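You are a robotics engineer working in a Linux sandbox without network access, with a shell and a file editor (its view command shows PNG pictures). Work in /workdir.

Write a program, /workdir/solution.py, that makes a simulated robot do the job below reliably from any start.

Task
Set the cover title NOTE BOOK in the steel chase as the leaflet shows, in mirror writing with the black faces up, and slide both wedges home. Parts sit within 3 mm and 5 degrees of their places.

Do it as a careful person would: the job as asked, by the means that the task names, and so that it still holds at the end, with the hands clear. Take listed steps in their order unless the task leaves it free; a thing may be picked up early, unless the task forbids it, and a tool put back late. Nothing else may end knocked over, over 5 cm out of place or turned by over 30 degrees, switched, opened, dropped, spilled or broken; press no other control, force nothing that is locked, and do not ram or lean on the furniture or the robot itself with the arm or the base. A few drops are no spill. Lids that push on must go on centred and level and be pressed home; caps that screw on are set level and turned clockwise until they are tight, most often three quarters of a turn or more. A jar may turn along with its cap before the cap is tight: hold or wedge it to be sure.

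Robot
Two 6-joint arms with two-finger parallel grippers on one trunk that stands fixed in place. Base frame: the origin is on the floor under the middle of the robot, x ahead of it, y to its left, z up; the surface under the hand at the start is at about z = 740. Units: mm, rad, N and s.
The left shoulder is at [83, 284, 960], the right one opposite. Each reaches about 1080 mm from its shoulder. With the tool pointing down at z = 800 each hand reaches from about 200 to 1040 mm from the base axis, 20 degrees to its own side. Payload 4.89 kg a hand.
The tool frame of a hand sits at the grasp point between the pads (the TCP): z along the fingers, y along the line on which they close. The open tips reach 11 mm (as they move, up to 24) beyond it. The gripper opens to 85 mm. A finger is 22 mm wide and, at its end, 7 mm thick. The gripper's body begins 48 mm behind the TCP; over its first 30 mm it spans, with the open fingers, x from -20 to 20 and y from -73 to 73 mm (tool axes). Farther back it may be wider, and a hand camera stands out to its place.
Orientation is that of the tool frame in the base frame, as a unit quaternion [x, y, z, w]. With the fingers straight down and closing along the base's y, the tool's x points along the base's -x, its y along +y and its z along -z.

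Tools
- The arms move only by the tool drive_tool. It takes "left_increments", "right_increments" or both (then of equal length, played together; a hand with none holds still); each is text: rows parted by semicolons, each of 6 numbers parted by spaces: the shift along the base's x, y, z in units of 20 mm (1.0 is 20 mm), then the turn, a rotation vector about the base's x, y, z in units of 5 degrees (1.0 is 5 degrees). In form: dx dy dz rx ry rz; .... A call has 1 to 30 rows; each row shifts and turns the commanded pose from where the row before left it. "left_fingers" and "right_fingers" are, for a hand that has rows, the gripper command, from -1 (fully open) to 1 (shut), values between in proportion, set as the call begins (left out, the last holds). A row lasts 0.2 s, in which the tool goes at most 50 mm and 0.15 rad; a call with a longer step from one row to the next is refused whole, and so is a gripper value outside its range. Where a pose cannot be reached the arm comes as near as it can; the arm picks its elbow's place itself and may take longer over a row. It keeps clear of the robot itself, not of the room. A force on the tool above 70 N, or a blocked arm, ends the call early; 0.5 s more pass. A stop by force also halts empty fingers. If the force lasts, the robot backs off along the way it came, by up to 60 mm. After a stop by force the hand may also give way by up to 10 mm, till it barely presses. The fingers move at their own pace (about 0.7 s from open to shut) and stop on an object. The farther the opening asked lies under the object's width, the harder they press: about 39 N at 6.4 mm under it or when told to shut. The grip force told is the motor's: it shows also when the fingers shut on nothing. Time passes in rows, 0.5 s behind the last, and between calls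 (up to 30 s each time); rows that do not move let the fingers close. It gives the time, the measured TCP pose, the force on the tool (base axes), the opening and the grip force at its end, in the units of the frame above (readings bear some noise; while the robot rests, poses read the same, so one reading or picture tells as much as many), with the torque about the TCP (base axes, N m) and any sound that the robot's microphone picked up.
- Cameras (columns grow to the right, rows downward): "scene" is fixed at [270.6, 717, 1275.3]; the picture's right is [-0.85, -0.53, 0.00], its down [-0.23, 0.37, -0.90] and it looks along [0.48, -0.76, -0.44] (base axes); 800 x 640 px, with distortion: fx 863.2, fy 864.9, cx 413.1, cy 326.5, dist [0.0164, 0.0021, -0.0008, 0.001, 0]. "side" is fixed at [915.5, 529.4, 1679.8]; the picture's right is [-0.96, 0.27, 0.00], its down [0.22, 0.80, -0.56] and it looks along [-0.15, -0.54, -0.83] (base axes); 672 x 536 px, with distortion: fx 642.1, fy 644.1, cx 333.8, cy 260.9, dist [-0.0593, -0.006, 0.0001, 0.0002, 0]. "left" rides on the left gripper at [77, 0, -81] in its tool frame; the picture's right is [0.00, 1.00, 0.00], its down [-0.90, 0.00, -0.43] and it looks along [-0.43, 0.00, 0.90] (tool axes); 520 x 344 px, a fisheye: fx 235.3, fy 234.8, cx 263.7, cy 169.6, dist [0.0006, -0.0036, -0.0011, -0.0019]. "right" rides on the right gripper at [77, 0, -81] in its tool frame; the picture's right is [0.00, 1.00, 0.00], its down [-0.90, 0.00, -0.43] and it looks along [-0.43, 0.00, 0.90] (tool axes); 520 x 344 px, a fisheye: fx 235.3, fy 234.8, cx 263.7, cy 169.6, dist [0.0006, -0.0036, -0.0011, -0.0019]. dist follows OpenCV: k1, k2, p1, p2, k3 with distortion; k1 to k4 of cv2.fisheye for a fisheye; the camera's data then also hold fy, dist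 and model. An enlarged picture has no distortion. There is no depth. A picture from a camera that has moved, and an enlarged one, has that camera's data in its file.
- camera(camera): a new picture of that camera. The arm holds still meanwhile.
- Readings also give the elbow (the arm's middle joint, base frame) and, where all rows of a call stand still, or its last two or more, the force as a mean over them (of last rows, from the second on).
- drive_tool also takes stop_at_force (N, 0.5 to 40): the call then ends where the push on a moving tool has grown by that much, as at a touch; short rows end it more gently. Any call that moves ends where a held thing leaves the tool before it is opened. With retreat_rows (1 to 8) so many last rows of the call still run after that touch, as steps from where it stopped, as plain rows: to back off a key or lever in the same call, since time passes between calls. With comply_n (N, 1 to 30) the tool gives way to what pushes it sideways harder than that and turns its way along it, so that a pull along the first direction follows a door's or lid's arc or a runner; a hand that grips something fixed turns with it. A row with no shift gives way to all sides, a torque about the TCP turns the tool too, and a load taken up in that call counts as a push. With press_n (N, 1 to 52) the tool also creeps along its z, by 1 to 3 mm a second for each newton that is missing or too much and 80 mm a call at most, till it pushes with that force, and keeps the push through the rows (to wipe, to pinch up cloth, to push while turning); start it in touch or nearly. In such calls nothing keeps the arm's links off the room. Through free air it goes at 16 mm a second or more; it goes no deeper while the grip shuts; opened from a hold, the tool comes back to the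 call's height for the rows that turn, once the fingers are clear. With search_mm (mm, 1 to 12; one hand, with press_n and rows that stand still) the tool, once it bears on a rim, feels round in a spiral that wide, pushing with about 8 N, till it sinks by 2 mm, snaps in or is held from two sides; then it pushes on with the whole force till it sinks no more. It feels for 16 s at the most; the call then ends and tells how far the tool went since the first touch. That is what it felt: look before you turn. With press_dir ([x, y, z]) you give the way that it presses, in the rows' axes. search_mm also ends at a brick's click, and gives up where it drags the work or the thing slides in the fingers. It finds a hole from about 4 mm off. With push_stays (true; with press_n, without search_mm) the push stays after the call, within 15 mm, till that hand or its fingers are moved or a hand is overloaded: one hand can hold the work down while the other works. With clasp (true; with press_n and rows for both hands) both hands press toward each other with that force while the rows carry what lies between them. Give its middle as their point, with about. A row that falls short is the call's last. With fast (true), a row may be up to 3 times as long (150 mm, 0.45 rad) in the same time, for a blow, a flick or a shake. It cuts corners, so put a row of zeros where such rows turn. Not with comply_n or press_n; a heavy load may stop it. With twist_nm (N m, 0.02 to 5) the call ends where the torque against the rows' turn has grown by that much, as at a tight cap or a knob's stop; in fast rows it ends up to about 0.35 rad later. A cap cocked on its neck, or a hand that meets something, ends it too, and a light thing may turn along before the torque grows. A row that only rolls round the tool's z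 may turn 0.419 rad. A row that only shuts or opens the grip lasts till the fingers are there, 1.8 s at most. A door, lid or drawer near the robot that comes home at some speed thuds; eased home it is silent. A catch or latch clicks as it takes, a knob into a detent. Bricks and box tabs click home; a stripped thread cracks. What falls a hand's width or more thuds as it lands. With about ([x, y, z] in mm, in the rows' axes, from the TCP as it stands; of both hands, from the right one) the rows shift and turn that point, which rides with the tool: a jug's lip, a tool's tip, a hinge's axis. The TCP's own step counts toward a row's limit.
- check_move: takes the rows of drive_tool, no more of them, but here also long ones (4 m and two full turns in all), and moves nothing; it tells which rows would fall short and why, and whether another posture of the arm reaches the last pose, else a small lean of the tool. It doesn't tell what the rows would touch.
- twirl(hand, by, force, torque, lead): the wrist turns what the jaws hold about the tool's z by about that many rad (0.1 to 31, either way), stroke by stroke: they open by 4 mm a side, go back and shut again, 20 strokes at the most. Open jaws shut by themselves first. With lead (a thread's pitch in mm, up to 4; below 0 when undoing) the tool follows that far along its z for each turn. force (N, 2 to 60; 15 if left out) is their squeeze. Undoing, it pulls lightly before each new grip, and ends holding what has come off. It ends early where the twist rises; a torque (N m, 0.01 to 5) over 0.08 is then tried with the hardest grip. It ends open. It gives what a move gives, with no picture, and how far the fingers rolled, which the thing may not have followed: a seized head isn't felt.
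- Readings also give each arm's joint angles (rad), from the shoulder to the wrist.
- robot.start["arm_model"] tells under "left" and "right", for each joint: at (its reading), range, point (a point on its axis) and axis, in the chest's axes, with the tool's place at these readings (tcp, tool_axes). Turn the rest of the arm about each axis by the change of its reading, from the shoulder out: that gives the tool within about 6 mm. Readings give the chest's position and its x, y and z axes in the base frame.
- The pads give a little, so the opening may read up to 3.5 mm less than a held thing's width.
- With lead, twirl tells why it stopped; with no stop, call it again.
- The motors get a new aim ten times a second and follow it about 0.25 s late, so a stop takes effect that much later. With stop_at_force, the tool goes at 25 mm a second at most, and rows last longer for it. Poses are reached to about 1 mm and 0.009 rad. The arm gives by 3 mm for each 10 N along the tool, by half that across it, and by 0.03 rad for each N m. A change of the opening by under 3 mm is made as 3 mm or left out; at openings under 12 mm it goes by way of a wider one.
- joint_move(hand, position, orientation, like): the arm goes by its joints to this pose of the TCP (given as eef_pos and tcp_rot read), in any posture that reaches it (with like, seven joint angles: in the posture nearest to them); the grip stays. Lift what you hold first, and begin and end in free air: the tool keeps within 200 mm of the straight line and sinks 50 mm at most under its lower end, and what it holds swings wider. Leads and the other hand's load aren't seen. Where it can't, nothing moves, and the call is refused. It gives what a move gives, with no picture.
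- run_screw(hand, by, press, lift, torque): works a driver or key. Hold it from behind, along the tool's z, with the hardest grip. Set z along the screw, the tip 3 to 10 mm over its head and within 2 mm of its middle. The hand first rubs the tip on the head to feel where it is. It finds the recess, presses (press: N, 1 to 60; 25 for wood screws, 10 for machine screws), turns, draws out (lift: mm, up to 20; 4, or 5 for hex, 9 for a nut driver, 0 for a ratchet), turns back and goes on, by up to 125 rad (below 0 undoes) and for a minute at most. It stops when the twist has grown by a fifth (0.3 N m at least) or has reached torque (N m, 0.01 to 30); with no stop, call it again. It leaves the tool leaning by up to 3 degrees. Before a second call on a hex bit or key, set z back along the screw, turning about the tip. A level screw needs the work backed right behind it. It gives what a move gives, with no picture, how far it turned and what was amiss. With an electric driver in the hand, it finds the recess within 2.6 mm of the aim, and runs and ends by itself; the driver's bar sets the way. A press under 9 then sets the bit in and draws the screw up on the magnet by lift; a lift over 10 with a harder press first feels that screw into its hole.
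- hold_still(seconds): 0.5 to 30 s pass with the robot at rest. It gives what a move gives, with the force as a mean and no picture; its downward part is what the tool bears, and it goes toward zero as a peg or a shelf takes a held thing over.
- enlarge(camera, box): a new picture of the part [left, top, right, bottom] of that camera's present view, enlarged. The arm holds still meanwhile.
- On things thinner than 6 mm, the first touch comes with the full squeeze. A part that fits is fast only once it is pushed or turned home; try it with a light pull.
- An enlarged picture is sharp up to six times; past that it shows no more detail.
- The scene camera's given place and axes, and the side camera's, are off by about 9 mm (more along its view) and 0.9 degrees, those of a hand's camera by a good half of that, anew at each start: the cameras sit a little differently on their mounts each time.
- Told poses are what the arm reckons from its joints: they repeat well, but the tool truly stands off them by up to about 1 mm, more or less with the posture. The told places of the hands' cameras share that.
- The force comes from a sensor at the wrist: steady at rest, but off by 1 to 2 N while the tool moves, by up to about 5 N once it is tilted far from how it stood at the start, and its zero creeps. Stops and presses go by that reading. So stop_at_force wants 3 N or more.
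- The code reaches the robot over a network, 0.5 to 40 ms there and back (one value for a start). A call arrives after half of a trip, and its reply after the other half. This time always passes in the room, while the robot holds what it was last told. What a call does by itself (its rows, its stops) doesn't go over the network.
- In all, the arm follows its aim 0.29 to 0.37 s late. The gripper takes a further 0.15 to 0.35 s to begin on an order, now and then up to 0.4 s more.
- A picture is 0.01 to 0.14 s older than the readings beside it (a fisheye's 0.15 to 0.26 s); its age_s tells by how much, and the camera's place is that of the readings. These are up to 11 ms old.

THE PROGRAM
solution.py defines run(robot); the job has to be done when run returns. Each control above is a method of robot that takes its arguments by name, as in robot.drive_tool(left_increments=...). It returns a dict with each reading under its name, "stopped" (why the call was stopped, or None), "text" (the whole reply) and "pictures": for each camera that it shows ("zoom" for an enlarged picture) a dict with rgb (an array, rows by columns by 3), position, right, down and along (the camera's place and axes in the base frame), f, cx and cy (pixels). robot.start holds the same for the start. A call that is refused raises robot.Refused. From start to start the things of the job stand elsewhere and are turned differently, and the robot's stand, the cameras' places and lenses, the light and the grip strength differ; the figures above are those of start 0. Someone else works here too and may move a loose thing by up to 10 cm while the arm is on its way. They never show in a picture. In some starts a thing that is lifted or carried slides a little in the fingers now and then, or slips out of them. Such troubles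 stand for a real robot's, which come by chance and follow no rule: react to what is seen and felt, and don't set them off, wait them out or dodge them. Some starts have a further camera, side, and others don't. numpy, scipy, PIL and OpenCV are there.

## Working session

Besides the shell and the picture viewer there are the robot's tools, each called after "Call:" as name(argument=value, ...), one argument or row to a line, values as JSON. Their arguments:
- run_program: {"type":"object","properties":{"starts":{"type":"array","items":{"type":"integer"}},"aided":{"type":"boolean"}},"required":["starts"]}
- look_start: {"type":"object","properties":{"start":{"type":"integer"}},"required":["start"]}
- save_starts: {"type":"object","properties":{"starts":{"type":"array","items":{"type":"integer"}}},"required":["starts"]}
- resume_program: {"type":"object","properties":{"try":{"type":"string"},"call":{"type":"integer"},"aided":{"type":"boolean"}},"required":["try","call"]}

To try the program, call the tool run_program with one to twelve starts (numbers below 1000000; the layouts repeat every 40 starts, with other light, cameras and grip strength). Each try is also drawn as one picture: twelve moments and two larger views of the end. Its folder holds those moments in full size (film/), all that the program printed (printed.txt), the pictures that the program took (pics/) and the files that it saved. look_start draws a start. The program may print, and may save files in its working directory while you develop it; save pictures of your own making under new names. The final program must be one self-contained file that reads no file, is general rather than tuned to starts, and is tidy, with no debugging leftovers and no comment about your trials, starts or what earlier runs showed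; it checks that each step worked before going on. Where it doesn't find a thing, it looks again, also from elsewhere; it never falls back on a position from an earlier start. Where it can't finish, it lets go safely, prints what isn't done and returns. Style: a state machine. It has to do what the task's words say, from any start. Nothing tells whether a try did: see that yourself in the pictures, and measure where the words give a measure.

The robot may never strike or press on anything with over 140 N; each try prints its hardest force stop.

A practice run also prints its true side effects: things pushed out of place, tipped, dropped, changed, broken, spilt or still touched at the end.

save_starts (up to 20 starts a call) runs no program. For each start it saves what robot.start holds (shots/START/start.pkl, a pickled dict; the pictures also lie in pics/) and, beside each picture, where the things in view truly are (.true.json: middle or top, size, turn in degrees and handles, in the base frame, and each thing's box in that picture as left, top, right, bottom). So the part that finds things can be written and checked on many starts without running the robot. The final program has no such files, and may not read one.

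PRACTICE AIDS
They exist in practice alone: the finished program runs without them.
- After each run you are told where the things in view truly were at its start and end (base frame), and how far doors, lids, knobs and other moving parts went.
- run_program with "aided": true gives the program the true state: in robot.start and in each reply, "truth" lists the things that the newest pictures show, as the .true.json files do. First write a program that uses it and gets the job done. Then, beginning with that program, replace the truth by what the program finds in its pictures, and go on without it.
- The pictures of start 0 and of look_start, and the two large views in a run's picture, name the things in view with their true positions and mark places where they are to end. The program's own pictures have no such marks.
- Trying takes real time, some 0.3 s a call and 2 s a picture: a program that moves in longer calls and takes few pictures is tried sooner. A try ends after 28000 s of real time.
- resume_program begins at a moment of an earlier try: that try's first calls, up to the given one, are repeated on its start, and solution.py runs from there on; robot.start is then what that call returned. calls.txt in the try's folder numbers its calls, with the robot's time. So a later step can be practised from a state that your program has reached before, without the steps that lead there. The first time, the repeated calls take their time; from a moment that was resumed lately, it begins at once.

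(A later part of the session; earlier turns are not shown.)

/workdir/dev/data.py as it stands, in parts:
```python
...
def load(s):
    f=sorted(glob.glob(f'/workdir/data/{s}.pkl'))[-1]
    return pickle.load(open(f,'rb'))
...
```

```bash
cd /workdir; cat src/a_geometry.py src/b_parts.py src/c_view.py
```

```text
"""Sets NOTE BOOK in the steel chase and locks it up with the two wedges.

Lengths are in mm. A pose is a 4 x 4 matrix in the robot's base frame. The frame of the
chase has its origin on the floor, in the inner corner that the leaflet shows top left;
x runs to the right along the head, y towards the head (so the forme lies at y < 0).
"""
import itertools

import cv2
import numpy as np
from scipy.optimize import least_squares
from scipy.spatial.transform import Rotation

UP = np.array([0.0, 0.0, 1.0])
DOWN = np.diag([-1.0, 1.0, -1.0])


# ---------------------------------------------------------------- geometry

def pose(position=(0, 0, 0), rotation=np.eye(3)):
    matrix = np.eye(4)
    matrix[:3, :3], matrix[:3, 3] = rotation, position
    return matrix


def turn(axis, degrees):
    axis = np.eye(3)["xyz".index(axis)] if isinstance(axis, str) else axis
    return Rotation.from_rotvec(axis * np.radians(degrees)).as_matrix()


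def flat(x, y, z, yaw):
    return pose((x, y, z), turn("z", yaw))


def shifted(matrix, shift):
    return pose(matrix[:3, 3] + shift, matrix[:3, :3])


def inverse(matrix):
    return np.linalg.inv(matrix)


def apply(matrix, points):
    """Points carried by one pose, or by each of a stack of poses."""
    points = np.asarray(points, float)
    if matrix.ndim == 2:
        return points @ matrix[:3, :3].T + matrix[:3, 3]
    return points @ matrix[:, :3, :3].transpose(0, 2, 1) + matrix[:, None, :3, 3]


def nudged(poses, steps):
    """Poses moved by steps of (shift, rotation vector), each about its own origin."""
    steps = np.atleast_2d(steps)
    result = np.array(np.broadcast_to(poses, (len(steps), 4, 4)))
    result[:, :3, :3] = Rotation.from_rotvec(steps[:, 3:]).as_matrix() @ result[:, :3, :3]
    result[:, :3, 3] += steps[:, :3]
    return result


def yaw_of(matrix):
    return np.degrees(np.arctan2(matrix[1, 0], matrix[0, 0]))


def wrap(degrees):
    return (degrees + 180) % 360 - 180


def unit(vector):
    return vector / (np.linalg.norm(vector, axis=-1, keepdims=True) + 1e-9)


def box_corners(x, y, z):
    return np.array(list(itertools.product(x, y, z)), float)


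def hull(points):
    return cv2.convexHull(np.asarray(points, np.float32)[:, :2].copy())[:, 0]


def sample(image, pixels):
    """Image values at pixel positions of any shape."""
    points = pixels.reshape(-1, 2).astype(np.float32)
    count = len(points)
    points = np.resize(points, (count // 1024 + 1, 1024, 2))
    values = cv2.remap(image, points, None, cv2.INTER_LINEAR, borderMode=cv2.BORDER_REPLICATE)
    return values.reshape(-1, *image.shape[2:])[:count].reshape(pixels.shape[:-1] + image.shape[2:])


def angle_between(first, second):
    cosine = (np.trace(first[:3, :3].T @ second[:3, :3]) - 1) / 2
    return np.degrees(np.arccos(np.clip(cosine, -1, 1)))
# ---------------------------------------------------------------- the parts

CHASE_OUTSIDE, CHASE_INSIDE = np.array([202.0, 162.0]), np.array([170.0, 130.0])
RIM_SEEN = CHASE_OUTSIDE - 0.6       # its edges are rounded
WALL, FLOOR, BOARD = 12.0, 7.0, 12.0  # rim over floor, floor over board, board over table
RELIEF = 2.0                         # the black face stands this far proud of the brass

# The black faces as seen from above: half width, then strokes as (thickness, points).
RING = [(7.45 * np.cos(a), 8.7 * np.sin(a)) for a in np.linspace(0, 2 * np.pi, 33)]
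GLYPHS = {
    "N": (11.8, [(5, [(-9.3, 12), (-9.3, -12)]), (5, [(9.3, 12), (9.3, -12)]), (5, [(-9.9, -12), (9.9, 12)])]),
    "O": (9.7, [(4, RING)]),
    "T": (8.9, [(3.6, [(-10, 8.5), (10, 8.5)]), (4.8, [(0, 9), (0, -12)])]),
    "E": (7.5, [(4.5, [(5.2, -12), (5.2, 12)]), (3.5, [(9, 8.6), (-9, 8.6)]), (3.5, [(9, 0.1), (-5, 0.1)]),
                (3.5, [(9, -8.6), (-9, -8.6)])]),
    "B": (8.1, [(4.3, [(5.9, -12), (5.9, 12)]),
                (3.8, [(6, 8.6), (-2, 8.6), (-4.3, 7.3), (-5, 5), (-4.3, 2.4), (-1.5, 0.3), (6, 0.3)]),
                (3.8, [(-2, 0.2), (-5.1, -1.8), (-5.9, -4.5), (-5.1, -7.2), (-2.5, -8.6), (6, -8.6)])]),
    "K": (10.5, [(5, [(8, -12), (8, 12)]), (3.8, [(-9, 12), (5.6, -1)]), (4.4, [(-9, -12), (1.5, 1)])]),
    "rule": (50, [(2.4, [(-52, 0), (52, 0)])]),
}


class Kind:
    """A kind of part: an upright prism on a four-sided outline, about its own middle."""
    FACES = [(0, 1, 2, 3), (7, 6, 5, 4), (0, 4, 5, 1), (1, 5, 6, 2), (2, 6, 7, 3), (3, 7, 4, 0)]

    def __init__(self, name, material, outline, height, half_turns=""):
        self.name, self.material, self.height = name, material, height
        self.outline = np.array(outline, float)
        self.corners = np.array([(x, y, z) for z in (height / 2, -height / 2) for x, y in outline])
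        self.size = np.ptp(self.corners, axis=0)
        self.symmetries = [np.eye(4)] + [pose(rotation=turn(axis, 180)) for axis in half_turns]
        self.faces = self.corners[np.array(self.FACES)]
        self.middles = self.faces.mean(axis=1)
        across = np.cross(self.faces[:, 2] - self.faces[:, 0], self.faces[:, 3] - self.faces[:, 1])
        self.normals, self.areas = unit(across), np.linalg.norm(across, axis=1) / 2
        sides = [{frozenset(e) for e in zip(f, f[1:] + f[:1])} for f in self.FACES]
        edges = sorted(set.union(*sides), key=sorted)
        self.edges = np.array([sorted(e) for e in edges])
        self.edge_faces = np.array([[i for i, s in enumerate(sides) if e in s] for e in edges])
        s, t = (g.reshape(-1, 1, 1) for g in np.meshgrid(*[np.linspace(0.1, 0.9, 5)] * 2))
        a, b, c, d = self.faces.transpose(1, 0, 2)
        self.face_points = ((a + s * (b - a)) * (1 - t) + (d + s * (c - d)) * t).transpose(1, 0, 2)
        self.glyph = self._glyph(*GLYPHS[name]) if name in GLYPHS else None
        self.solid = self.corners + [0, 0, RELIEF] * (self.corners[:, 2:] > 0) * (name in GLYPHS)

    def _glyph(self, half_width, strokes):
        """Points of the printing face, and how black each is."""
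        half = self.size[:2] / 2
        image = np.zeros(np.round(half[::-1] * 20).astype(int), np.float32)
        for thickness, points in strokes:
            line = np.round((np.array(points) + half) * 10).astype(np.int32)
            cv2.polylines(image, [line], False, 1.0, round(thickness * 10))
        y, x = np.indices(image.shape) / 10 - half[::-1, None, None]
        image *= (np.abs(x) < half_width) & (np.abs(y) < 10.3)
        columns, rows = (np.linspace(1.2 - h, h - 1.2, n) for h, n in zip(half, (15, 16)))
        points = box_corners(columns, rows, [self.height / 2 + 0.7 * RELIEF])
        return points, sample(cv2.GaussianBlur(image, (0, 0), 4), (points[:, :2] + half) * 10)

    def resting(self, face):
        """A rotation that lays this face down."""
        return Rotation.align_vectors([-UP], [self.normals[face]])[0].as_matrix()

    def lowest(self, poses):
        return apply(poses, self.solid)[..., 2].min(axis=-1)

    def nearest_twin(self, place, wanted):
        """Of the poses that look the same as this one, the one turned most like the wanted one."""
        return max((place @ s for s in self.symmetries), key=lambda p: np.trace(p[:3, :3].T @ wanted[:3, :3]))


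def rectangle(width, depth):
    return [(-width / 2, -depth / 2), (width / 2, -depth / 2), (width / 2, depth / 2), (-width / 2, depth / 2)]


def make_kinds():
    letters = {"N": 26, "O": 21.8, "T": 20, "E": 18, "B": 18.8, "K": 23.8}
    kinds = [Kind(name, "brass", rectangle(width, 25), 21, "z" * (name in "NO")) for name, width in letters.items()]
    kinds += [
        Kind("rule", "brass", rectangle(101, 8), 21, "z"),
        Kind("spacer", "lead", rectangle(17, 25), 19, "xyz"),
        Kind("bar", "beech", rectangle(133, 20), 18, "xyz"),
        Kind("block", "beech", rectangle(30, 58), 18, "xyz"),
        Kind("long stick", "walnut", [(-66, -20.5), (66, 1.5), (66, 20.5), (-66, 20.5)], 18),
        Kind("short stick", "walnut", [(-10.5, -39), (-2.5, -39), (10.5, 39), (-10.5, 39)], 18),
        Kind("wedge", "orange", [(-15, -9.5), (15, -12), (15, 12), (-15, 9.5)], 22, "x"),
    ]
    return {kind.name: kind for kind in kinds}


KINDS = make_kinds()
# ---------------------------------------------------------------- pictures

# Shades of each material as (log R/G, log B/G), counted from the colour of the board.
SHADES = {
    "board": [(0, 0), (0.03, -0.03), (-0.04, 0.06), (-0.09, 0.02)],
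    "table": [(-0.24, 0.05), (-0.32, 0.05), (-0.42, 0.11), (-0.27, 0.15)],
    "grey": [(-0.07, 0.19), (-0.11, 0.24), (-0.14, 0.29), (-0.2, 0.33)],
    "beech": [(0.1, -0.13), (0.15, -0.18), (0.22, -0.28)],
    "walnut": [(0.06, 0.12), (0.13, 0.07), (0.19, 0.0), (0.26, -0.08)],
    "brass": [(0.05, -0.4), (0.09, -0.55), (0.17, -0.5), (0.19, -0.78), (-0.14, -0.33),
              (-0.15, -0.52), (-0.05, -0.75)],
    "orange": [(0.42, -0.42), (0.5, -0.62), (0.56, -0.88)],
}
MATERIALS = list(SHADES)
SOFTNESS = 0.025


def log_colours(rgb, blur):
    """Per pixel: log R/G, log B/G and log G."""
    red, green, blue = cv2.split(np.log(cv2.GaussianBlur(rgb.astype(np.float32), (0, 0), blur) + 4))
    return cv2.merge([red - green, blue - green, green])


def camera_pose(picture):
    axes = np.column_stack([picture["right"], picture["down"], picture["along"]])
    return pose(picture["position"], Rotation.from_matrix(axes).as_matrix())


class Camera:
    """What is learnt about a hand's camera: its mounting error and its colour cast."""

    def __init__(self):
        self.error = np.eye(4)
        self.board_colour = None

    def balance(self, views):
        """Takes the commonest warm colour in the views as that of the board."""
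        colours = np.concatenate([log_colours(v.rgb, 1.5)[::5, ::5].reshape(-1, 3) for v in views])
        warm = colours[(colours[:, 0] > -0.08) & (colours[:, 0] - colours[:, 1] > 0.12)]
        if len(warm) > 300:
            self.board_colour = np.median(warm, axis=0).astype(np.float32)
            for view in views:
                view.cache.clear()
        return self.board_colour is not None


class View:
    """An enlarged (pinhole) picture of a hand's camera."""

    def __init__(self, picture, camera, hand_solids=()):
        self.rgb, self.camera = picture["rgb"], camera
        self.told = camera_pose(picture)
        self.focal = picture["f"]
        self.middle = np.array([picture["cx"], picture["cy"]]) - 0.5
        self.hand_solids = hand_solids
        self.cache = {}

    @property
    def pose(self):
        return self.told @ self.camera.error

    @property
    def eye(self):
        return self.pose[:3, 3]

    def project(self, points, camera=None):
        camera = self.pose if camera is None else camera
        local = (points - camera[:3, 3]) @ camera[:3, :3]
        return self.middle + self.focal * local[..., :2] / np.maximum(local[..., 2:], 5.0)

    def rays(self, pixels):
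        pixels = np.asarray(pixels, float)
        local = np.concatenate([(pixels - self.middle) / self.focal, np.ones_like(pixels[..., :1])], -1)
        return local @ self.pose[:3, :3].T

    def on_plane(self, pixels, z):
        rays = self.rays(pixels)
        return self.eye + rays * (z - self.eye[2]) / np.minimum(rays[..., 2:], -0.05)

    def scale(self, point):
        """Pixels to the mm at a point."""
        return self.focal / max((point - self.eye) @ self.pose[:3, 2], 20.0)

    def paint(self, solids, grow=0):
        """Mask of what these convex solids, each given by its corners, cover."""
        mask = np.zeros(self.rgb.shape[:2], np.uint8)
        for corners in solids:
            outline = np.clip(hull(self.project(corners)), -20000, 20000)
            cv2.fillConvexPoly(mask, np.round(outline * 8).astype(np.int32), 1, shift=3)
        return cv2.dilate(mask, np.ones((2 * grow + 1,) * 2, np.uint8)) > 0

    def _cached(self, key, make):
        if key not in self.cache:
            self.cache[key] = make()
        return self.cache[key]

    def free(self):
        """Pixels that are neither on the rim of the picture nor hidden by the hand."""
        def make():
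            mask = ~self.paint(self.hand_solids, 4)
            mask[:2], mask[-2:], mask[:, :2], mask[:, -2:] = False, False, False, False
            return mask
        return self._cached("free", make)

    def shows(self, points):
        return sample(self.free().astype(np.float32), self.project(points)) > 0.9

    def colours(self, blur=1.0):
        return self._cached(blur, lambda: log_colours(self.rgb, blur) - self.camera.board_colour)

    def share(self, material):
        """Per pixel, from 0 to 1, how surely it shows this material (or "black")."""
        return self._cached("shares", self._classify)[material]

    def _classify(self):
        colours = self.colours()
        a, b, light = cv2.split(colours)
        distance = np.array([np.min([np.hypot(a - p, b - q) for p, q in SHADES[m]], axis=0)
                             for m in MATERIALS])
        distance[MATERIALS.index("walnut")] += 0.25 * np.maximum(light + 0.3, 0)
        weight = np.exp((distance.min(axis=0) - distance) / SOFTNESS)
        shares = dict(zip(MATERIALS, weight / weight.sum(axis=0)))
        dark = np.clip((-0.75 - light) / 0.3, 0, 1)
        shares["black"] = shares["grey"] * dark
        shares["lead"] = shares["grey"] * (1 - dark)
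        return shares
```

```bash
cd /workdir; cat src/d_site.py src/e_recognise.py
```

```text
# ---------------------------------------------------------------- the work place

def components(mask, least):
    """Pixel coordinates of each patch of a mask that has at least so many pixels."""
    count, labels, stats, _ = cv2.connectedComponentsWithStats(mask.astype(np.uint8))
    return [np.argwhere(labels == i)[:, ::-1] for i in range(1, count) if stats[i, 4] >= least]


def morph(mask, operation, size):
    kernel = cv2.getStructuringElement(cv2.MORPH_ELLIPSE, (size, size))
    return cv2.morphologyEx(mask.astype(np.uint8), operation, kernel) > 0


class Plan:
    """The views laid together into a map from above, as if all lay at one height."""
    ORIGIN, CELL, CELLS = np.array([350.0, -850.0]), 2.0, (420, 700)

    def __init__(self, views, z):
        grid = self.place(np.dstack(np.meshgrid(*map(np.arange, self.CELLS))))
        grid = np.dstack([grid, np.full(grid.shape[:2], z)])
        self.label = np.full(grid.shape[:2], -1)
        steepest = np.full(grid.shape[:2], 0.3)
        for view in views:
            steep = unit(view.eye - grid)[..., 2] * view.shows(grid)
            shares = np.dstack([view.share(m) for m in MATERIALS[:3]]).astype(np.float32)
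            shares = sample(shares, view.project(grid))
            label = np.where(shares.max(axis=2) > 0.5, shares.argmax(axis=2), -1)
            self.label = np.where(steep > steepest, label, self.label)
            steepest = np.maximum(steep, steepest)

    def place(self, cells):
        return self.ORIGIN + self.CELL * cells

    def patches(self, material, area):
        mask = morph(self.label == MATERIALS.index(material), cv2.MORPH_OPEN, 3)
        return [self.place(p) for p in components(mask, area / self.CELL ** 2)]


def spot_chase(views, z):
    """Rough pose of the middle of the chase's rim: the grey patch of its size."""
    best, least = None, 45.0
    for patch in Plan(views, z).patches("grey", 18000):
        (x, y), size, yaw = cv2.minAreaRect(hull(patch))
        if size[0] < size[1]:
            size, yaw = size[::-1], yaw + 90
        misfit = np.abs(np.array(size) - CHASE_OUTSIDE).sum()
        if misfit < least:
            best, least = flat(x, y, z, yaw), misfit
    return best


class Site:
    """The fixed things: the board on the table, the leaflet behind it, the walls."""

    def __init__(self, board, leaflet, walls, level):
        self.board, self.leaflet, self.walls, self.level = board, leaflet, walls, level

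    @staticmethod
    def spot(views, level):
        """The site as the views show it, given the height of the board's top; or None."""
        plan = Plan(views, level)
        boards, tables = plan.patches("board", 30000), plan.patches("table", 10000)
        if not boards or not tables:
            return None
        board = cv2.boxPoints(cv2.minAreaRect(hull(max(boards, key=len))))
        (_, right), (back, left) = board.min(axis=0), board.max(axis=0)
        grey = np.concatenate(plan.patches("grey", 2000) + [np.zeros((0, 2))])
        grey = grey[(np.abs(grey[:, 0] - back - 15) < 25) & (grey[:, 1] > right - 50) & (grey[:, 1] < left)]
        if len(grey) < 500:
            return None
        leaflet = np.percentile(grey[:, 0], 2), *np.percentile(grey[:, 1], (0.2, 99.8))
        table = np.concatenate(tables)
        return Site(board, leaflet, (table[:, 0].max(), table[:, 1].min()), level)

    def inside_board(self, point):
        """How far a point lies inside the board's edge (below 0: outside)."""
        return cv2.pointPolygonTest(self.board, (float(point[0]), float(point[1])), True)

    def in_reach_of_job(self, point):
        """Whether a loose part could lie there: near the board, and not on the leaflet."""
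        foot, right, left = self.leaflet
        on_leaflet = point[0] > foot + 3 and right - 10 < point[1] < left + 10
        return self.inside_board(point) > -150 and not on_leaflet


def rim_marks(view, rim, reach):
    """Where the outer edge of the rim shows in a view: (points of the rim, normals, pixels)."""
    grey = view.colours()[..., 1] - view.colours()[..., 0]
    corners = np.array([[-1, -1, 0], [1, -1, 0], [1, 1, 0], [-1, 1, 0]]) * np.append(RIM_SEEN, 0) / 2
    scale = view.scale(rim[:3, 3])
    offsets = np.arange(-reach * scale - 4, reach * scale + 4.1, 0.5)
    marks = []
    for start, end in zip(corners, np.roll(corners, -1, axis=0)):
        for share in np.linspace(0.12, 0.88, 7):
            points = start + np.outer(share + np.linspace(-0.05, 0.05, 21), end - start)
            world = apply(rim, points)
            pixels = view.project(world)
            along = unit(pixels[-1] - pixels[0])
            normal = np.array([-along[1], along[0]])
            normal *= np.sign(normal @ (pixels[10] - view.project(rim[:3, 3])))
            if not view.shows(world).all():
                continue
            profile = sample(grey, pixels[:, None] + offsets[:, None] * normal).mean(axis=0)
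            drop = np.convolve(profile, [-1] * 4 + [0] + [1] * 4, "valid") / 4
            peak = drop.argmax()
            if drop[peak] > 0.05 and 3 < peak < len(drop) - 4:
                weight = np.maximum(drop[peak - 4:peak + 5] - 0.5 * drop[peak], 0)
                offset = weight @ offsets[peak:peak + 9] / weight.sum()
                marks.append((points[10], normal, pixels[10] + offset * normal))
    return [np.array(column) for column in zip(*marks)]


def fit_rim(views, rim, reaches=(12, 4, 2), calibrate=False):
    """The rim's pose on its level, or None; if asked, the camera's mounting error is fitted too."""
    camera = views[0].camera
    for reach in reaches:
        marks = [(v, *m) for v in views for m in [rim_marks(v, rim, reach)] if m]
        if not marks:
            return None

        prior = np.array([0, 0, 0] + [0.05] * 3 + [0.1] * 3)[:9 if calibrate else 3]

        def place(p):
            return nudged(rim, [p[0], p[1], 0, 0, 0, p[2] / 100])[0]

        def mount(p):
            return nudged(camera.error, np.append(p[3:6], p[6:] / 200))[0] if calibrate else camera.error

        def misses(p):
            return np.concatenate(
                [((v.project(apply(place(p), points), v.told @ mount(p)) - pixels) * normals).sum(axis=1)
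                 / v.scale(rim[:3, 3]) for v, points, normals, pixels in marks] + [p * prior])

        fit = least_squares(misses, np.zeros(len(prior)), loss="soft_l1", f_scale=reach / 10)
        rim, camera.error = place(fit.x), mount(fit.x)
    good = np.abs(fit.fun[:-len(fit.x)]) < 1.0
    points = np.concatenate([m[1] for m in marks])[good]
    on_ends = (np.abs(points[:, 0]) > RIM_SEEN[0] / 2 - 1).sum()
    return rim if good.mean() > 0.7 and min(on_ends, len(points) - on_ends) >= 3 else None
# ---------------------------------------------------------------- finding parts in views

PART_MATERIALS = ("brass", "lead", "beech", "walnut", "orange")
COMPASS = np.array([(np.cos(a), np.sin(a)) for a in np.arange(40) * np.pi / 20])


def own_share(view, material):
    """How surely a pixel belongs to a part of this material, whose sides may look like beech."""
    share = view.share(material)
    return share + view.share("beech") if material in ("brass", "walnut") else share


def blobs(view, material, level, ignore=None):
    """The patches of a material as (outline in pixels, middle in the room, area in mm2, whole)."""
    scale = view.scale(view.on_plane(np.array([260.0, 260.0]), level))
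    size = 2 * max(1, round(0.9 * scale)) + 1
    usable = view.free() if ignore is None else view.free() & ~ignore
    core = (view.share(material) > 0.5) & usable
    if material == "brass":
        rim = morph(core, cv2.MORPH_DILATE, 3 * size)
        core = morph(core | (rim & (view.share("black") > 0.5)), cv2.MORPH_CLOSE, size)
    core = morph(core, cv2.MORPH_OPEN, size)
    own = (own_share(view, material) > 0.5) & usable
    edge = ~morph(view.free(), cv2.MORPH_ERODE, 5)
    found = []
    for pixels in components(core, 50 * scale ** 2):
        patch = np.zeros(core.shape, bool)
        patch[pixels[:, 1], pixels[:, 0]] = True
        if (view.share(material)[patch] > 0.5).mean() < 0.25:
            continue
        outline = hull(np.argwhere(morph(patch, cv2.MORPH_DILATE, 2 * size + 1) & own)[:, ::-1])
        ground = view.on_plane(outline, level).astype(np.float32)
        moments = cv2.moments(ground[:, :2].copy())
        if moments["m00"] > 90:
            middle = np.array([moments["m10"], moments["m01"], level * moments["m00"]]) / moments["m00"]
            found.append((outline, middle, moments["m00"], not edge[patch].any()))
    return found


def fit_outlines(kind, sightings, middle):
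    """Poses, from every way to lie, at which the part's outlines are those sighted, and their misfits."""
    poses = np.array([pose(middle, turn("z", yaw) @ kind.resting(face))
                      for face in range(6) for yaw in range(0, 360, 40)])
    targets = []
    for view, outline in sightings:
        reach = outline @ COMPASS.T
        trusted = sample(morph(view.free(), cv2.MORPH_ERODE, 7).astype(np.float32), outline[reach.argmax(axis=0)])
        targets.append((view, reach.max(axis=0) + 0.5, (trusted > 0.9) / view.scale(middle)))

    def misses(places, shown):
        corners = apply(places, kind.corners)
        return np.concatenate([((view.project(corners) @ COMPASS.T + shown[..., None]).max(axis=1) - reach)
                               * weight - 0.3 * (weight > 0) for view, reach, weight in targets], axis=1)

    steps = np.diag([1, 1, 1] + [2 / kind.size.max()] * 3)
    for round_ in range(14):
        shown = np.zeros((len(poses), 8))
        if kind.material == "lead":  # its upright faces mirror the ground and do not show
            facing_up = poses[:, 2, :3] @ kind.normals.T > 0.55
            shown -= 1e4 * (facing_up @ np.eye(8)[np.array(kind.FACES)].sum(axis=1) == 0)
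        miss = misses(poses, shown)
        slopes = np.stack([(misses(nudged(poses, np.tile(0.05 * s, (len(poses), 1))), shown) - miss) / 0.05
                           for s in steps], axis=2)
        weighted = (slopes / np.maximum(np.abs(miss), 0.7)[..., None]).transpose(0, 2, 1)
        damping = np.diag([0.3] * 3 + [30 if round_ < 3 else 0.3] * 2 + [0.3])
        poses = nudged(poses, -np.linalg.solve(weighted @ slopes + damping, weighted @ miss[..., None])[..., 0] @ steps)
    return poses, np.minimum(np.abs(miss), 4).mean(axis=1)


class Evidence:
    """Rates poses of a kind of part by its edges, its material and its black face in the views."""

    def __init__(self, kind, views, middle, top_only=False, cover=()):
        self.kind, self.top_only, self.layers = kind, top_only, []
        for view in views:
            scale = view.scale(middle)
            visible = view.free() & ~view.paint(cover, 2)
            maps = np.dstack([own_share(view, kind.material), view.share("black"), visible]).astype(np.float32)
            levels = []
            for width in (1.4, 0.45):
                blur = max(1.0, round(0.55 * width * scale, 1))
                colours = view.colours(blur) * np.float32([1, 1, 0.6])
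                levels.append((max(width * scale, 1.2), colours, cv2.GaussianBlur(maps, (0, 0), blur)))
            self.layers.append((view, levels))

    def rate(self, poses, fine=True):
        """From about 0 (nothing there) to about 1 for each pose."""
        sums = np.sum([self._rate_view(view, *levels[fine], poses) for view, levels in self.layers], axis=0)
        edges, outline, faces, glyph = sums[::2] / (sums[1::2] + 1e-6)
        rating = 0.6 * edges + 0.4 * faces if self.top_only else 0.4 * edges + 0.3 * outline + 0.3 * faces
        if self.kind.glyph is None:
            return rating
        return 0.6 * rating + 0.4 * np.where(sums[7] > 0.25, glyph, 0.25)

    def facing(self, poses, view):
        """Per pose and face: the cosine of the angle at which the view meets it."""
        normals = self.kind.normals @ poses[:, :3, :3].transpose(0, 2, 1)
        return (unit(view.eye - apply(poses, self.kind.middles)) * normals).sum(axis=2), normals[..., 2]

    def _rate_view(self, view, width, colours, maps, poses):
        kind = self.kind
        facing, upward = self.facing(poses, view)
        shown = facing > 0.03
        if self.top_only or kind.material == "lead":
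            shown &= upward > 0.55
        corners = view.project(apply(poses, kind.corners))
        start, end = corners[:, kind.edges[:, 0]], corners[:, kind.edges[:, 1]]
        across = unit(end - start)[..., ::-1] * [1, -1]
        across *= np.sign(((start - corners.mean(axis=1, keepdims=True)) * across).sum(axis=2, keepdims=True))
        points = start[:, :, None] + np.linspace(0.1, 0.9, 6)[:, None] * (end - start)[:, :, None]
        outer, inner = points + width * across[:, :, None], points - width * across[:, :, None]
        contrast = np.linalg.norm(sample(colours, outer) - sample(colours, inner), axis=3)
        outer, inner = sample(maps, outer), sample(maps, inner)
        sides = shown[:, kind.edge_faces].sum(axis=2)[..., None]
        length = np.sqrt(np.linalg.norm(end - start, axis=2))[..., None] * (sides > 0)
        visible = np.minimum(outer[..., 2], inner[..., 2])
        edges = visible * np.minimum(1.3 * contrast / (contrast + 0.1), 1) + (1 - visible) * 0.4
        outline = visible * (inner[..., 0] - outer[..., 0]) + (1 - visible) * 0.4
        on_faces = sample(maps, view.project(apply(poses, kind.face_points.reshape(-1, 3)))).reshape(-1, 6, 25, 3)
        own = on_faces[..., 0].copy()
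        glyph, glyph_weight = np.zeros((2, len(poses)))
        if kind.glyph is not None:
            own[:, 0] += on_faces[:, 0, :, 1]
            seen = sample(maps, view.project(apply(poses, kind.glyph[0])))
            tone = (seen[..., 1] - seen[..., 0]) * seen[..., 2]
            tone -= tone.mean(axis=1, keepdims=True)
            wanted = unit(kind.glyph[1] - kind.glyph[1].mean())
            glyph = tone @ wanted / np.maximum(np.linalg.norm(tone, axis=1), 0.4 * np.sqrt(len(wanted)))
            glyph_weight = np.maximum(facing[:, 0], 0)
        own = (own * on_faces[..., 2] + (1 - on_faces[..., 2]) * 0.5).mean(axis=2)
        area = kind.areas * facing * shown
        return [(edges * length).mean(axis=2).sum(axis=1), length.sum(axis=(1, 2)),
                (outline * length * (sides == 1)).mean(axis=2).sum(axis=1), (length * (sides == 1)).sum(axis=(1, 2)),
                (own * area).sum(axis=1), area.sum(axis=1), glyph * glyph_weight, glyph_weight]

    def climb(self, place, shift, rise, tilt, yaw, first=120):
        """The best pose near this one, within about these mm and degrees, and its rating."""
        random = np.random.default_rng(0)
        spread = np.array([shift, shift, rise, *np.radians([tilt, tilt, yaw])])
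        settled = np.array([1.0, 1.0, 1.0, *[2.5 / self.kind.size.max()] * 3])
        for round_ in range(12):
            steps = random.uniform(-1, 1, (120 if round_ else first, 6)) * spread
            steps[0] = 0
            best = np.argsort(-self.rate(nudged(place, steps), fine=round_ > 3))
            place = nudged(place, steps[best[:12 if round_ else 1]].mean(axis=0))[0]
            spread = np.minimum(spread * 0.8, settled * 2) if round_ else np.minimum(spread, settled * 2)
        return place, float(self.rate(place[None])[0])


def laid_flat(kind, place, most=7.0):
    """The pose set level on the face that it nearly lies on; None if it leans more than this."""
    normals = kind.normals @ place[:3, :3].T
    normal = normals[normals[:, 2].argmin()]
    if -normal[2] < np.cos(np.radians(most)):
        return None
    return pose(place[:3, 3], Rotation.align_vectors([-UP], [normal])[0].as_matrix() @ place[:3, :3])


def recognise(material, sightings, levels):
    """The part that these outlines belong to, as (kind, pose, rating); levels: what it may lie on."""
    views = [view for view, _ in sightings]
    middle = np.mean([view.on_plane(outline.mean(axis=0), levels[1] + 12) for view, outline in sightings], axis=0)
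    fits = [(kind, *fit_outlines(kind, sightings, middle)) for kind in KINDS.values() if kind.material == material]
    least = min(misfit.min() for _, _, misfit in fits)

    def hovering(kind, poses):
        return 0.03 * np.minimum(np.abs(np.subtract.outer(kind.lowest(poses), levels)).min(axis=-1), 4)

    guesses = []
    for kind, poses, misfit in fits:
        poses = poses[misfit < least + 0.9]
        if len(poses):
            evidence = Evidence(kind, views, middle)
            ratings = evidence.rate(poses, fine=False) - hovering(kind, poses)
            guesses += [(r, evidence, p) for r, p in zip(ratings, poses)]
    tried, results = [], []
    for _, evidence, place in sorted(guesses, key=lambda g: -g[0]):
        kind = evidence.kind
        if len(tried) == 5 or any(k is kind and angle_between(kind.nearest_twin(place, p), p) < 12 for k, p in tried):
            continue
        tried.append((kind, place))
        place, rating = evidence.climb(place, 1.2, 1.2, 150 / kind.size.max(), 150 / kind.size.max())
        level = laid_flat(kind, place)
        if level is not None:
            level, level_rating = evidence.climb(level, 0.8, 0.8, 0, 60 / kind.size.max())
            if level_rating > rating - 0.04:
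                place, rating = level, level_rating
        results.append((kind, place, rating - hovering(kind, place)))
    return max(results, key=lambda r: r[2])
```

```bash
cd /workdir; cat dev/base.py dev/collect.py dev/vt.py dev/t_rec.py dev/data.py dev/mont.py
```

```text
import numpy as np, pickle
from scipy.spatial.transform import Rotation as R
DOWN=R.from_quat([0,1,0,0])
def RZ(a): return R.from_euler('z',a,degrees=True)
def RY(a): return R.from_euler('y',a,degrees=True)
def RX(a): return R.from_euler('x',a,degrees=True)
class B:
    def __init__(s,robot):
        s.r=robot; s.st=robot.start; s.log=[]
    def pos(s,h): return np.array(s.st[h+'_eef_pos'])
    def rot(s,h): return R.from_quat(s.st[h+'_tcp_rot'])
    def go(s,h,p,rot=None,step=45,fingers=None,**kw):
        p0=s.pos(h); r0=s.rot(h)
        d=np.array(p,float)-p0; rv=(rot*r0.inv()).as_rotvec() if rot is not None else np.zeros(3)
        n=int(min(30,max(1,np.ceil(np.linalg.norm(d)/step),np.ceil(np.linalg.norm(rv)/0.14))))
        row=" ".join("%.5f"%v for v in np.r_[d/n/20, np.degrees(rv)/n/5])
        if fingers is not None: kw[h+'_fingers']=fingers
        s.st=s.r.drive_tool(**{h+'_increments':";".join([row]*n)},**kw)
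        return s.st
    def grip(s,h,f):
        s.st=s.r.drive_tool(**{h+'_increments':"0 0 0 0 0 0",h+'_fingers':f}); return s.st
    def show(s,h,tag=''):
        t=s.st
        print(tag,'t',t['time'],t[h+'_eef_pos'],t[h+'_tcp_rot'],'F',t[h+'_wrist_force'],'op',t[h+'_opening'],t[h+'_finger_force'],t['stopped'])
    def zoom(s,cam,box,tag=''):
        r=s.r.enlarge(camera=cam,box=[int(round(b)) for b in box])
        p=dict(r['pictures']['zoom']); p['cam']=cam; p['tag']=tag; p['box']=box; p['truth']=r.get('truth')
        if cam in('left','right'):
            p['tcp']=s.pos(cam); p['quat']=s.st[cam+'_tcp_rot']; p['opening']=s.st[cam+'_opening']
        s.log.append(p); return p
    def save(s,name='log.pkl'):
        pickle.dump(s.log,open(name,'wb'))
def pin(pic,P):
    d=np.array(P)-pic['position']; x,y,z=d@pic['right'],d@pic['down'],d@pic['along']
    return np.array([pic['cx']+pic['f']*x/z, pic['cy']+pic['f']*y/z])
def ik_ok(h,p,rot):
    M=rot.as_matrix(); z=M[:,2]; s=-1 if h=='right' else 1
    w=np.array(p,float)-242*z-[60,420*s,960]
    q1=np.arctan2(w[1],w[0])+s*np.arcsin(134/np.hypot(*w[:2]))
    n=np.array([-np.sin(q1),np.cos(q1),0]); a=np.cross(z,n); a/=np.linalg.norm(a)
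    w1=w-100*a+s*134*n
    return np.linalg.norm(w1)<800
def look(b,h,P,psi,H,ang,half,tag):
    rot=RZ(psi)*DOWN
    f=RZ(psi).apply([1,0,0])
    cam=np.array(P)+[0,0,H]-f*H*np.tan(np.radians(ang))
    tcp=cam+f*77-[0,0,81]
    s=-1 if h=='right' else 1
    base=np.array([60,420*s,tcp[2]])
    while not ik_ok(h,tcp,rot): tcp+=(base-tcp)/np.linalg.norm(base-tcp)*10
    b.go(h,tcp,rot)
    if np.linalg.norm(b.pos(h)-tcp)>5: b.go(h,tcp,rot)
    c=b.pos(h)+b.rot(h).apply([77,0,-81]); d=b.rot(h).inv().apply(np.array(P)-c)
    x,y,z=d[1],d@[-.9028,0,-.43],d@[-.43,0,.9028]; r=np.hypot(x,y); th=np.arctan2(r,z)
    u,v=264+235*th*x/r,170+235*th*y/r; w=235*half/np.linalg.norm(d)
    p=b.zoom(h,[max(0,u-w),max(0,v-w),min(519,u+w),min(343,v+w)],tag); p['target']=P
def run(robot):
    b=B(robot); things={}
    def note(tr):
        for t in tr or []: things[(t['name'],tuple(t['centre']))]=t
    note(robot.start.get('truth'))
    b.go('left',[560,440,1080],DOWN)
    for i,y in enumerate((0,-270,-540)):
        for x,t in ((617,0),(800,15))[::1 if i%2==0 else -1]:
            b.go('right',[x,y,1040],RY(-t)*DOWN); note(b.zoom('right',[140,10,390,215],'survey')['truth'])
    b.go('right',[560,-480,1080],DOWN)
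    for x,t in ((617,0),(800,15)):
        b.go('left',[x,250,1040],RY(-t)*DOWN); note(b.zoom('left',[140,10,390,215],'survey')['truth'])
    T=list(things.values())
    ch=[t for t in T if 'chase' in t['name']][0]['centre']
    for h in ('left','right'):
        s=-1 if h=='right' else 1
        for psi,H in ((0,330),(80,260),(0,230),(-80,260)):
            look(b,h,ch,psi*s,H,12,115,'calib')
        mine=[t for t in T if 'chase' not in t['name'] and (np.hypot(t['centre'][0]-60,t['centre'][1]+420)<860)==(h=='right')]
        mine.sort(key=lambda t:t['centre'][1]*s)
        k=1
        for t in mine:
            if t['tilt']==0 and np.random.rand()<0.55: continue
            L=max(t['size'])
            for psi in (-45*k,45*k):
                look(b,h,t['centre'],psi,170 if L<70 else 200,20 if L<70 else 15,L/2+30,t['name'])
            k=-k
        b.go(h,b.pos(h)+[-40,0,120]); b.go(h,[560,460*s,1080],DOWN)
    pickle.dump({'things':T,'pics':b.log},open('log.pkl','wb'))
from data import *
import os,time
for f in sorted(glob.glob('/workdir/src/[a-e]_*.py')): exec(compile(open(f).read(),f,'exec'))
COL=dict(board=(200,190,150),table=(0,90,40),lead=(130,130,255),black=(0,0,0),beech=(255,0,255),walnut=(120,40,0),brass=(255,255,0),orange=(255,100,0))
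def labelimg(v):
    return np.clip(sum(v.share(m)[...,None]*np.array(c) for m,c in COL.items()),0,255).astype(np.uint8)
def finger_solids(p):
    T=pose(p['tcp'],Rotation.from_quat(p['quat']).as_matrix())
    return [apply(T,box_corners((-12,12),(s*41,s*56),(-30,12))) for s in(-1,1)]+[apply(T,box_corners((-16,16),(s*36,s*73),(-78,-26))) for s in(-1,1)]
def views(s):
    d=load(s); cams={h:Camera() for h in('left','right')}
    V=[]
    for p in d['pics']:
        v=View(p,cams[p['cam']],finger_solids(p)); v.p=p; V.append(v)
    for h in cams: cams[h].balance([v for v in V if v.p['cam']==h and v.p['tag'] in('survey','calib')])
    return d,cams,V

def calibrated(s):
    d,cams,V=views(s)
    S=[v for v in V if v.p['tag']=='survey']
    rim=spot_chase(S,771)
    for h in('right','left'):
        C=[v for v in V if v.p['tag'] in('calib','survey') and v.p['cam']==h]
        r=fit_rim(C,rim,(14,5,2,2),True)
        if h=='right': rr=r
        d['rim'+h]=r
    return d,cams,V,rr,Site.spot(S,752)
def rectify(v,T,half,K=10):
    g=np.dstack(np.meshgrid(np.arange(-half[0],half[0],1/K),-np.arange(-half[1],half[1],1/K)))
    P=apply(T,np.dstack([g,0*g[...,0]]).reshape(-1,3)).reshape(*g.shape[:2],3)
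    return sample(v.rgb,v.project(P))
def draw(v,kind,T,img=None,col=(255,0,0)):
    img=np.clip(v.rgb*1.3,0,255).astype(np.uint8) if img is None else img
    c=v.project(apply(T,kind.corners))
    for (i,j) in kind.edges:
        cv2.line(img,tuple(np.round(c[i]*8).astype(int)),tuple(np.round(c[j]*8).astype(int)),col if j<4 else (0,255,255),1,cv2.LINE_AA,3)
    return img
from vt import *
ims=[]
for s in [int(a) for a in sys.argv[1:]]:
    d,cams,V,rim,site=calibrated(s)
    T={tuple(t['centre']):t for t in d['things']}
    C=[v for v in V if 'target' in v.p and v.p['tag']!='calib']
    for a,b in zip(C[::2],C[1::2]):
        t=T[tuple(a.p['target'])]; n=t['name']
        m='brass' if 'brass' in n else 'lead' if 'lead' in n else 'beech' if 'beech' in n else 'walnut'
        t0=time.time()
        S=[]
        for v in(a,b):
            B=blobs(v,m,764)
            S.append((v,min(B,key=lambda x:np.linalg.norm(x[1][:2]-t['centre'][:2]))[0]))
        k,P,r=recognise(m,S,np.array([740,752,759.]))
        c=apply(P,[0,0,1.0*(k.glyph is not None)])
        tilt=np.degrees(np.arccos(P[2,2]))
        print(s,a.p['cam'][0],'%-20s'%n,'%-11s'%k.name,'r %.2f'%r,'d',(c-t['centre']).round(1),'yaw %.0f/%.0f'%(yaw_of(P),t['yaw']),'tilt %.0f/%d'%(tilt,t['tilt']),'low %.1f'%k.lowest(P),'%.1fs'%(time.time()-t0))
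        if t['tilt']>0: ims.append(draw(a,k,P)[100:420,100:420])
show(ims,6,260)
import pickle,glob,numpy as np,sys
sys.path.insert(0,'/workdir/dev')
from PIL import Image
from mont import mont
def load(s):
    f=sorted(glob.glob(f'/workdir/data/{s}.pkl'))[-1]
    return pickle.load(open(f,'rb'))
def show(arrs,cols=4,size=None,out='/workdir/dev/m.png'):
    mont([Image.fromarray(np.ascontiguousarray(a)) for a in arrs],out,cols,size)
import sys
from PIL import Image, ImageDraw
def mont(fs,out,cols=3,size=None,label=True):
    ims=[Image.open(f).convert('RGB') if isinstance(f,str) else f for f in fs]
    if size: ims=[im.resize((size,int(im.height*size/im.width)),Image.LANCZOS) for im in ims]
    w=max(i.width for i in ims);h=max(i.height for i in ims)
    rows=(len(ims)+cols-1)//cols
    W=Image.new('RGB',(w*cols,h*rows))
    for i,im in enumerate(ims):
        W.paste(im,((i%cols)*w,(i//cols)*h))
        if label and isinstance(fs[i],str): ImageDraw.Draw(W).text(((i%cols)*w+3,(i//cols)*h+3),fs[i][-34:],fill=(255,255,0))
    W.save(out)
if __name__=='__main__':
    mont(sys.argv[4:],sys.argv[1],int(sys.argv[2]),int(sys.argv[3]) or None)
```

View /workdir/start0/pics/000_scene.png

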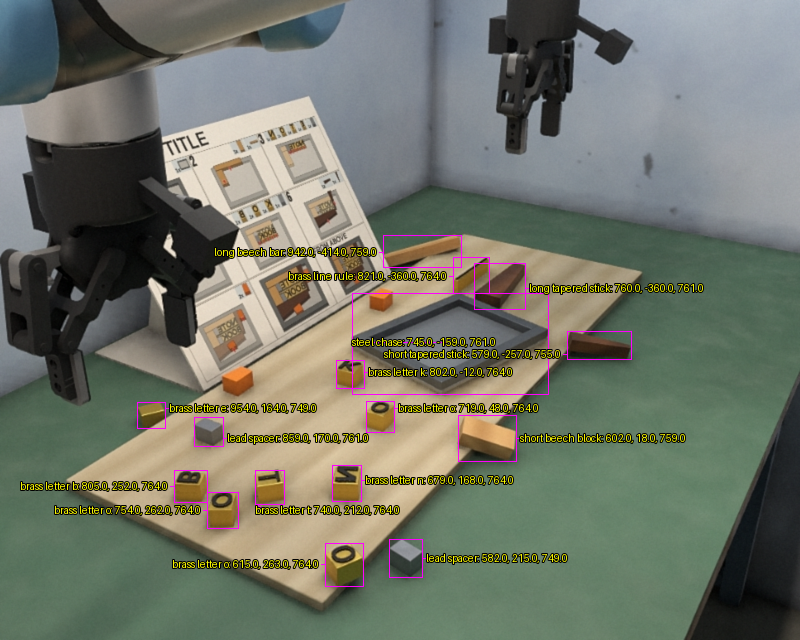

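View /workdir/dev/leaf.png

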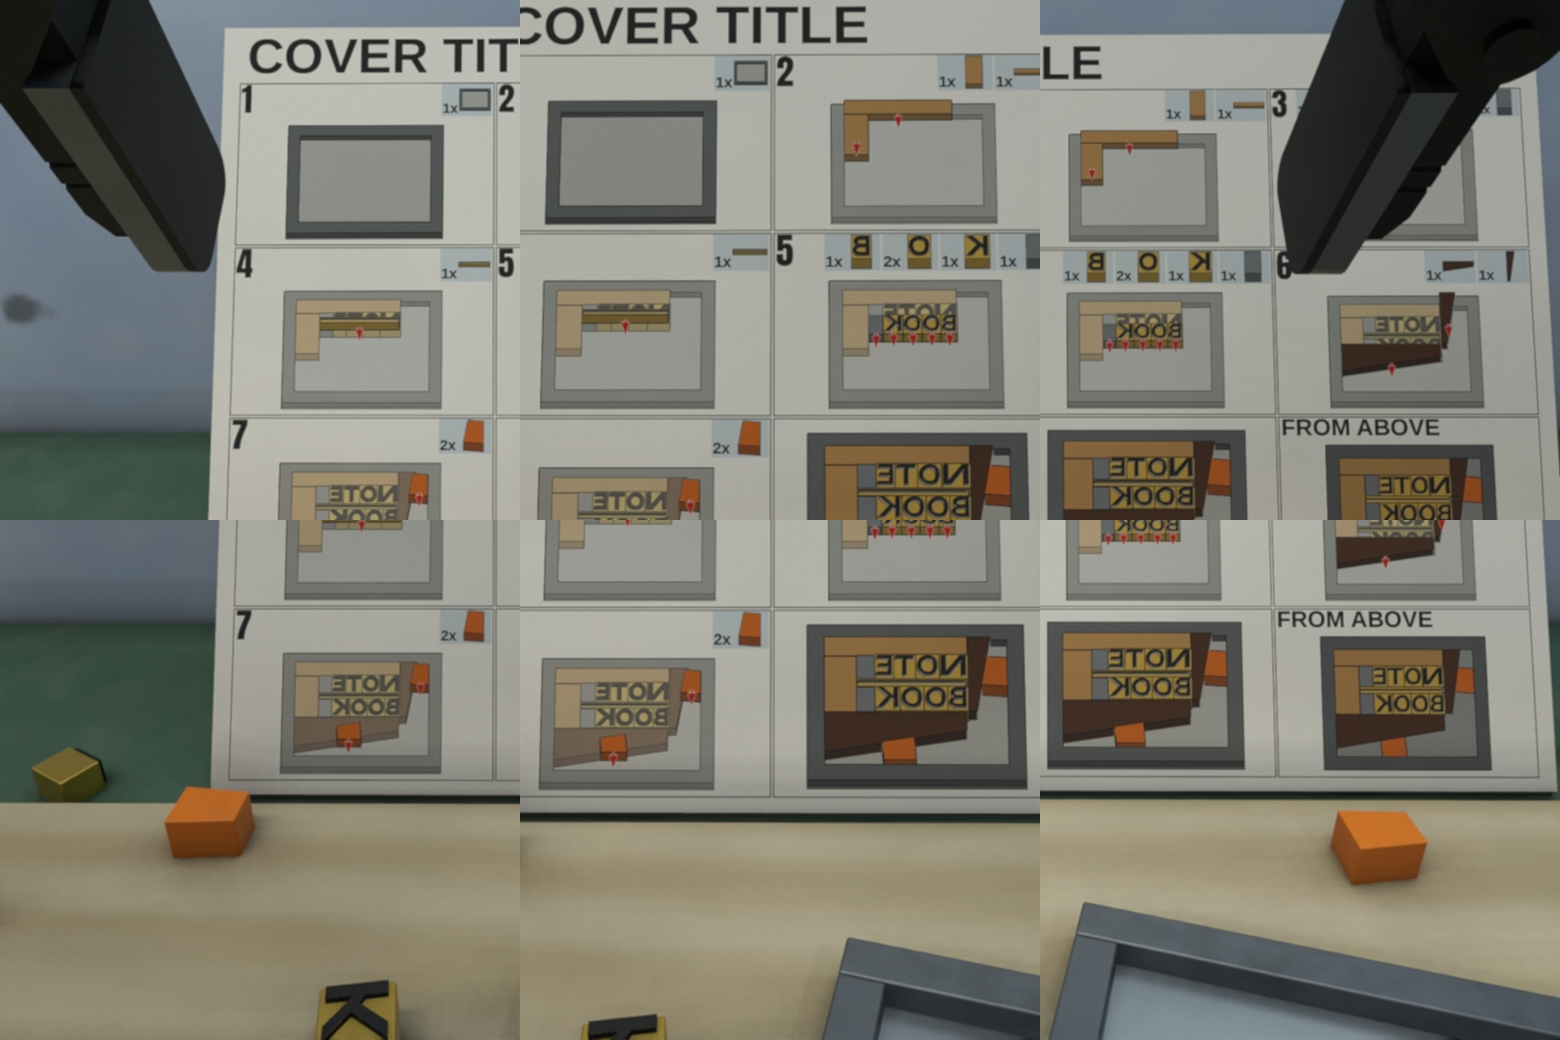

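```bash
cd /workdir; cat dev/summ.py; ls runs runs/* | head -60; python3 - <<'E'
import json
t=json.load(open('shots/0/pics/000_scene.true.json'))
print(type(t))
for x in (t if isinstance(t,list) else t.get('things',t)):
    print(x)
E
```

```text
import json,glob,pickle,numpy as np
for s in range(40):
    things={}
    for f in glob.glob(f'shots/{s}/pics/*.true.json'):
        for t in json.load(open(f))['things']:
            things[(t['name'],tuple(t['centre']))]=t
    st=pickle.load(open(f'shots/{s}/start.pkl','rb'))
    print('== start',s,list(st['pictures'].keys()),st['left_eef_pos'],st['right_eef_pos'],st['chest position'],len(things), st['pictures']['scene']['position'])
    if s<40:
        for k,t in sorted(things.items()):
            if t['tilt']>0 or 'chase' in t['name'] or s<4: print('   ',t['name'],t['centre'],t['size'],t['yaw'],t['tilt'],t['foot_top_z'],[ (a,b) for a,b in t.items() if a not in('name','centre','size','yaw','tilt','foot_top_z','box')])
runs:
003_start0
004_start0
005_start0
006_start0
007_start0
008_start0
008_start13
008_start25
008_start27
008_start29
008_start34

runs/003_start0:
calls.txt
film
film.png
pics
printed.txt
solution.py

runs/004_start0:
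calls.txt
film
film.png
pics
printed.txt
solution.py

runs/005_start0:
calls.txt
film
film.png
pics
printed.txt
solution.py

runs/006_start0:
calls.txt
film
film.png
pics
printed.txt
solution.py

runs/007_start0:
calls.txt
film
film.png
log.pkl
pics
printed.txt
solution.py

runs/008_start0:
calls.txt
film
film.png
pics
printed.txt
<class 'dict'>
{'name': 'steel chase', 'centre': [745.0, -159.0, 761.0], 'size': [202.0, 162.0, 19.0], 'yaw': 76.0, 'tilt': 0, 'foot_top_z': [752.0, 771.0], 'box': [352, 293, 548, 394]}
{'name': 'long beech bar', 'centre': [942.0, -414.0, 759.0], 'size': [133.0, 20.0, 18.0], 'yaw': -126.0, 'tilt': 12, 'foot_top_z': [740.0, 778.0], 'box': [383, 235, 461, 267]}
{'name': 'short beech block', 'centre': [602.0, 18.0, 759.0], 'size': [30.0, 58.0, 18.0], 'yaw': 113.0, 'tilt': 19, 'foot_top_z': [740.0, 777.0], 'box': [458, 415, 516, 461]}
{'name': 'lead spacer', 'centre': [582.0, 215.0, 749.0], 'size': [17.0, 25.0, 19.0], 'yaw': 80.0, 'tilt': 0, 'foot_top_z': [740.0, 759.0], 'box': [389, 539, 422, 577]}
{'name': 'brass letter e', 'centre': [954.0, 164.0, 749.0], 'size': [18.0, 25.0, 23.0], 'yaw': -64.0, 'tilt': 90, 'foot_top_z': [740.0, 757.0], 'box': [137, 402, 165, 428]}
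{'name': 'brass letter t', 'centre': [740.0, 212.0, 764.0], 'size': [20.0, 25.0, 23.0], 'yaw': 137.0, 'tilt': 0, 'foot_top_z': [752.0, 775.0], 'box': [255, 470, 284, 504]}
{'name': 'brass letter o', 'centre': [754.0, 262.0, 764.0], 'size': [22.0, 25.0, 23.0], 'yaw': 32.0, 'tilt': 0, 'foot_top_z': [752.0, 775.0], 'box': [207, 492, 238, 528]}
{'name': 'brass letter n', 'centre': [679.0, 168.0, 764.0], 'size': [26.0, 25.0, 23.0], 'yaw': 118.0, 'tilt': 0, 'foot_top_z': [752.0, 775.0], 'box': [332, 465, 361, 501]}
{'name': 'lead spacer', 'centre': [859.0, 170.0, 761.0], 'size': [17.0, 25.0, 19.0], 'yaw': -90.0, 'tilt': 0, 'foot_top_z': [752.0, 771.0], 'box': [194, 417, 223, 446]}
{'name': 'brass letter k', 'centre': [802.0, -12.0, 764.0], 'size': [24.0, 25.0, 23.0], 'yaw': 8.0, 'tilt': 0, 'foot_top_z': [752.0, 775.0], 'box': [336, 360, 364, 388]}
{'name': 'brass letter o', 'centre': [719.0, 48.0, 764.0], 'size': [22.0, 25.0, 23.0], 'yaw': -177.0, 'tilt': 0, 'foot_top_z': [752.0, 775.0], 'box': [366, 401, 394, 432]}
{'name': 'brass letter o', 'centre': [615.0, 263.0, 764.0], 'size': [22.0, 25.0, 23.0], 'yaw': -25.0, 'tilt': 0, 'foot_top_z': [752.0, 775.0], 'box': [325, 543, 363, 586]}
{'name': 'brass letter b', 'centre': [805.0, 252.0, 764.0], 'size': [19.0, 25.0, 23.0], 'yaw': 117.0, 'tilt': 0, 'foot_top_z': [752.0, 775.0], 'box': [174, 470, 207, 502]}
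{'name': 'brass line rule', 'centre': [821.0, -360.0, 764.0], 'size': [101.0, 8.0, 23.0], 'yaw': -90.0, 'tilt': 0, 'foot_top_z': [752.0, 775.0], 'box': [453, 257, 489, 293]}
{'name': 'short tapered stick', 'centre': [579.0, -257.0, 755.0], 'size': [21.0, 78.0, 18.0], 'yaw': -60.0, 'tilt': 10, 'foot_top_z': [740.0, 771.0], 'box': [567, 331, 631, 359]}
{'name': 'long tapered stick', 'centre': [760.0, -360.0, 761.0], 'size': [132.0, 41.0, 18.0], 'yaw': -90.0, 'tilt': 0, 'foot_top_z': [752.0, 770.0], 'box': [474, 263, 525, 309]}
```

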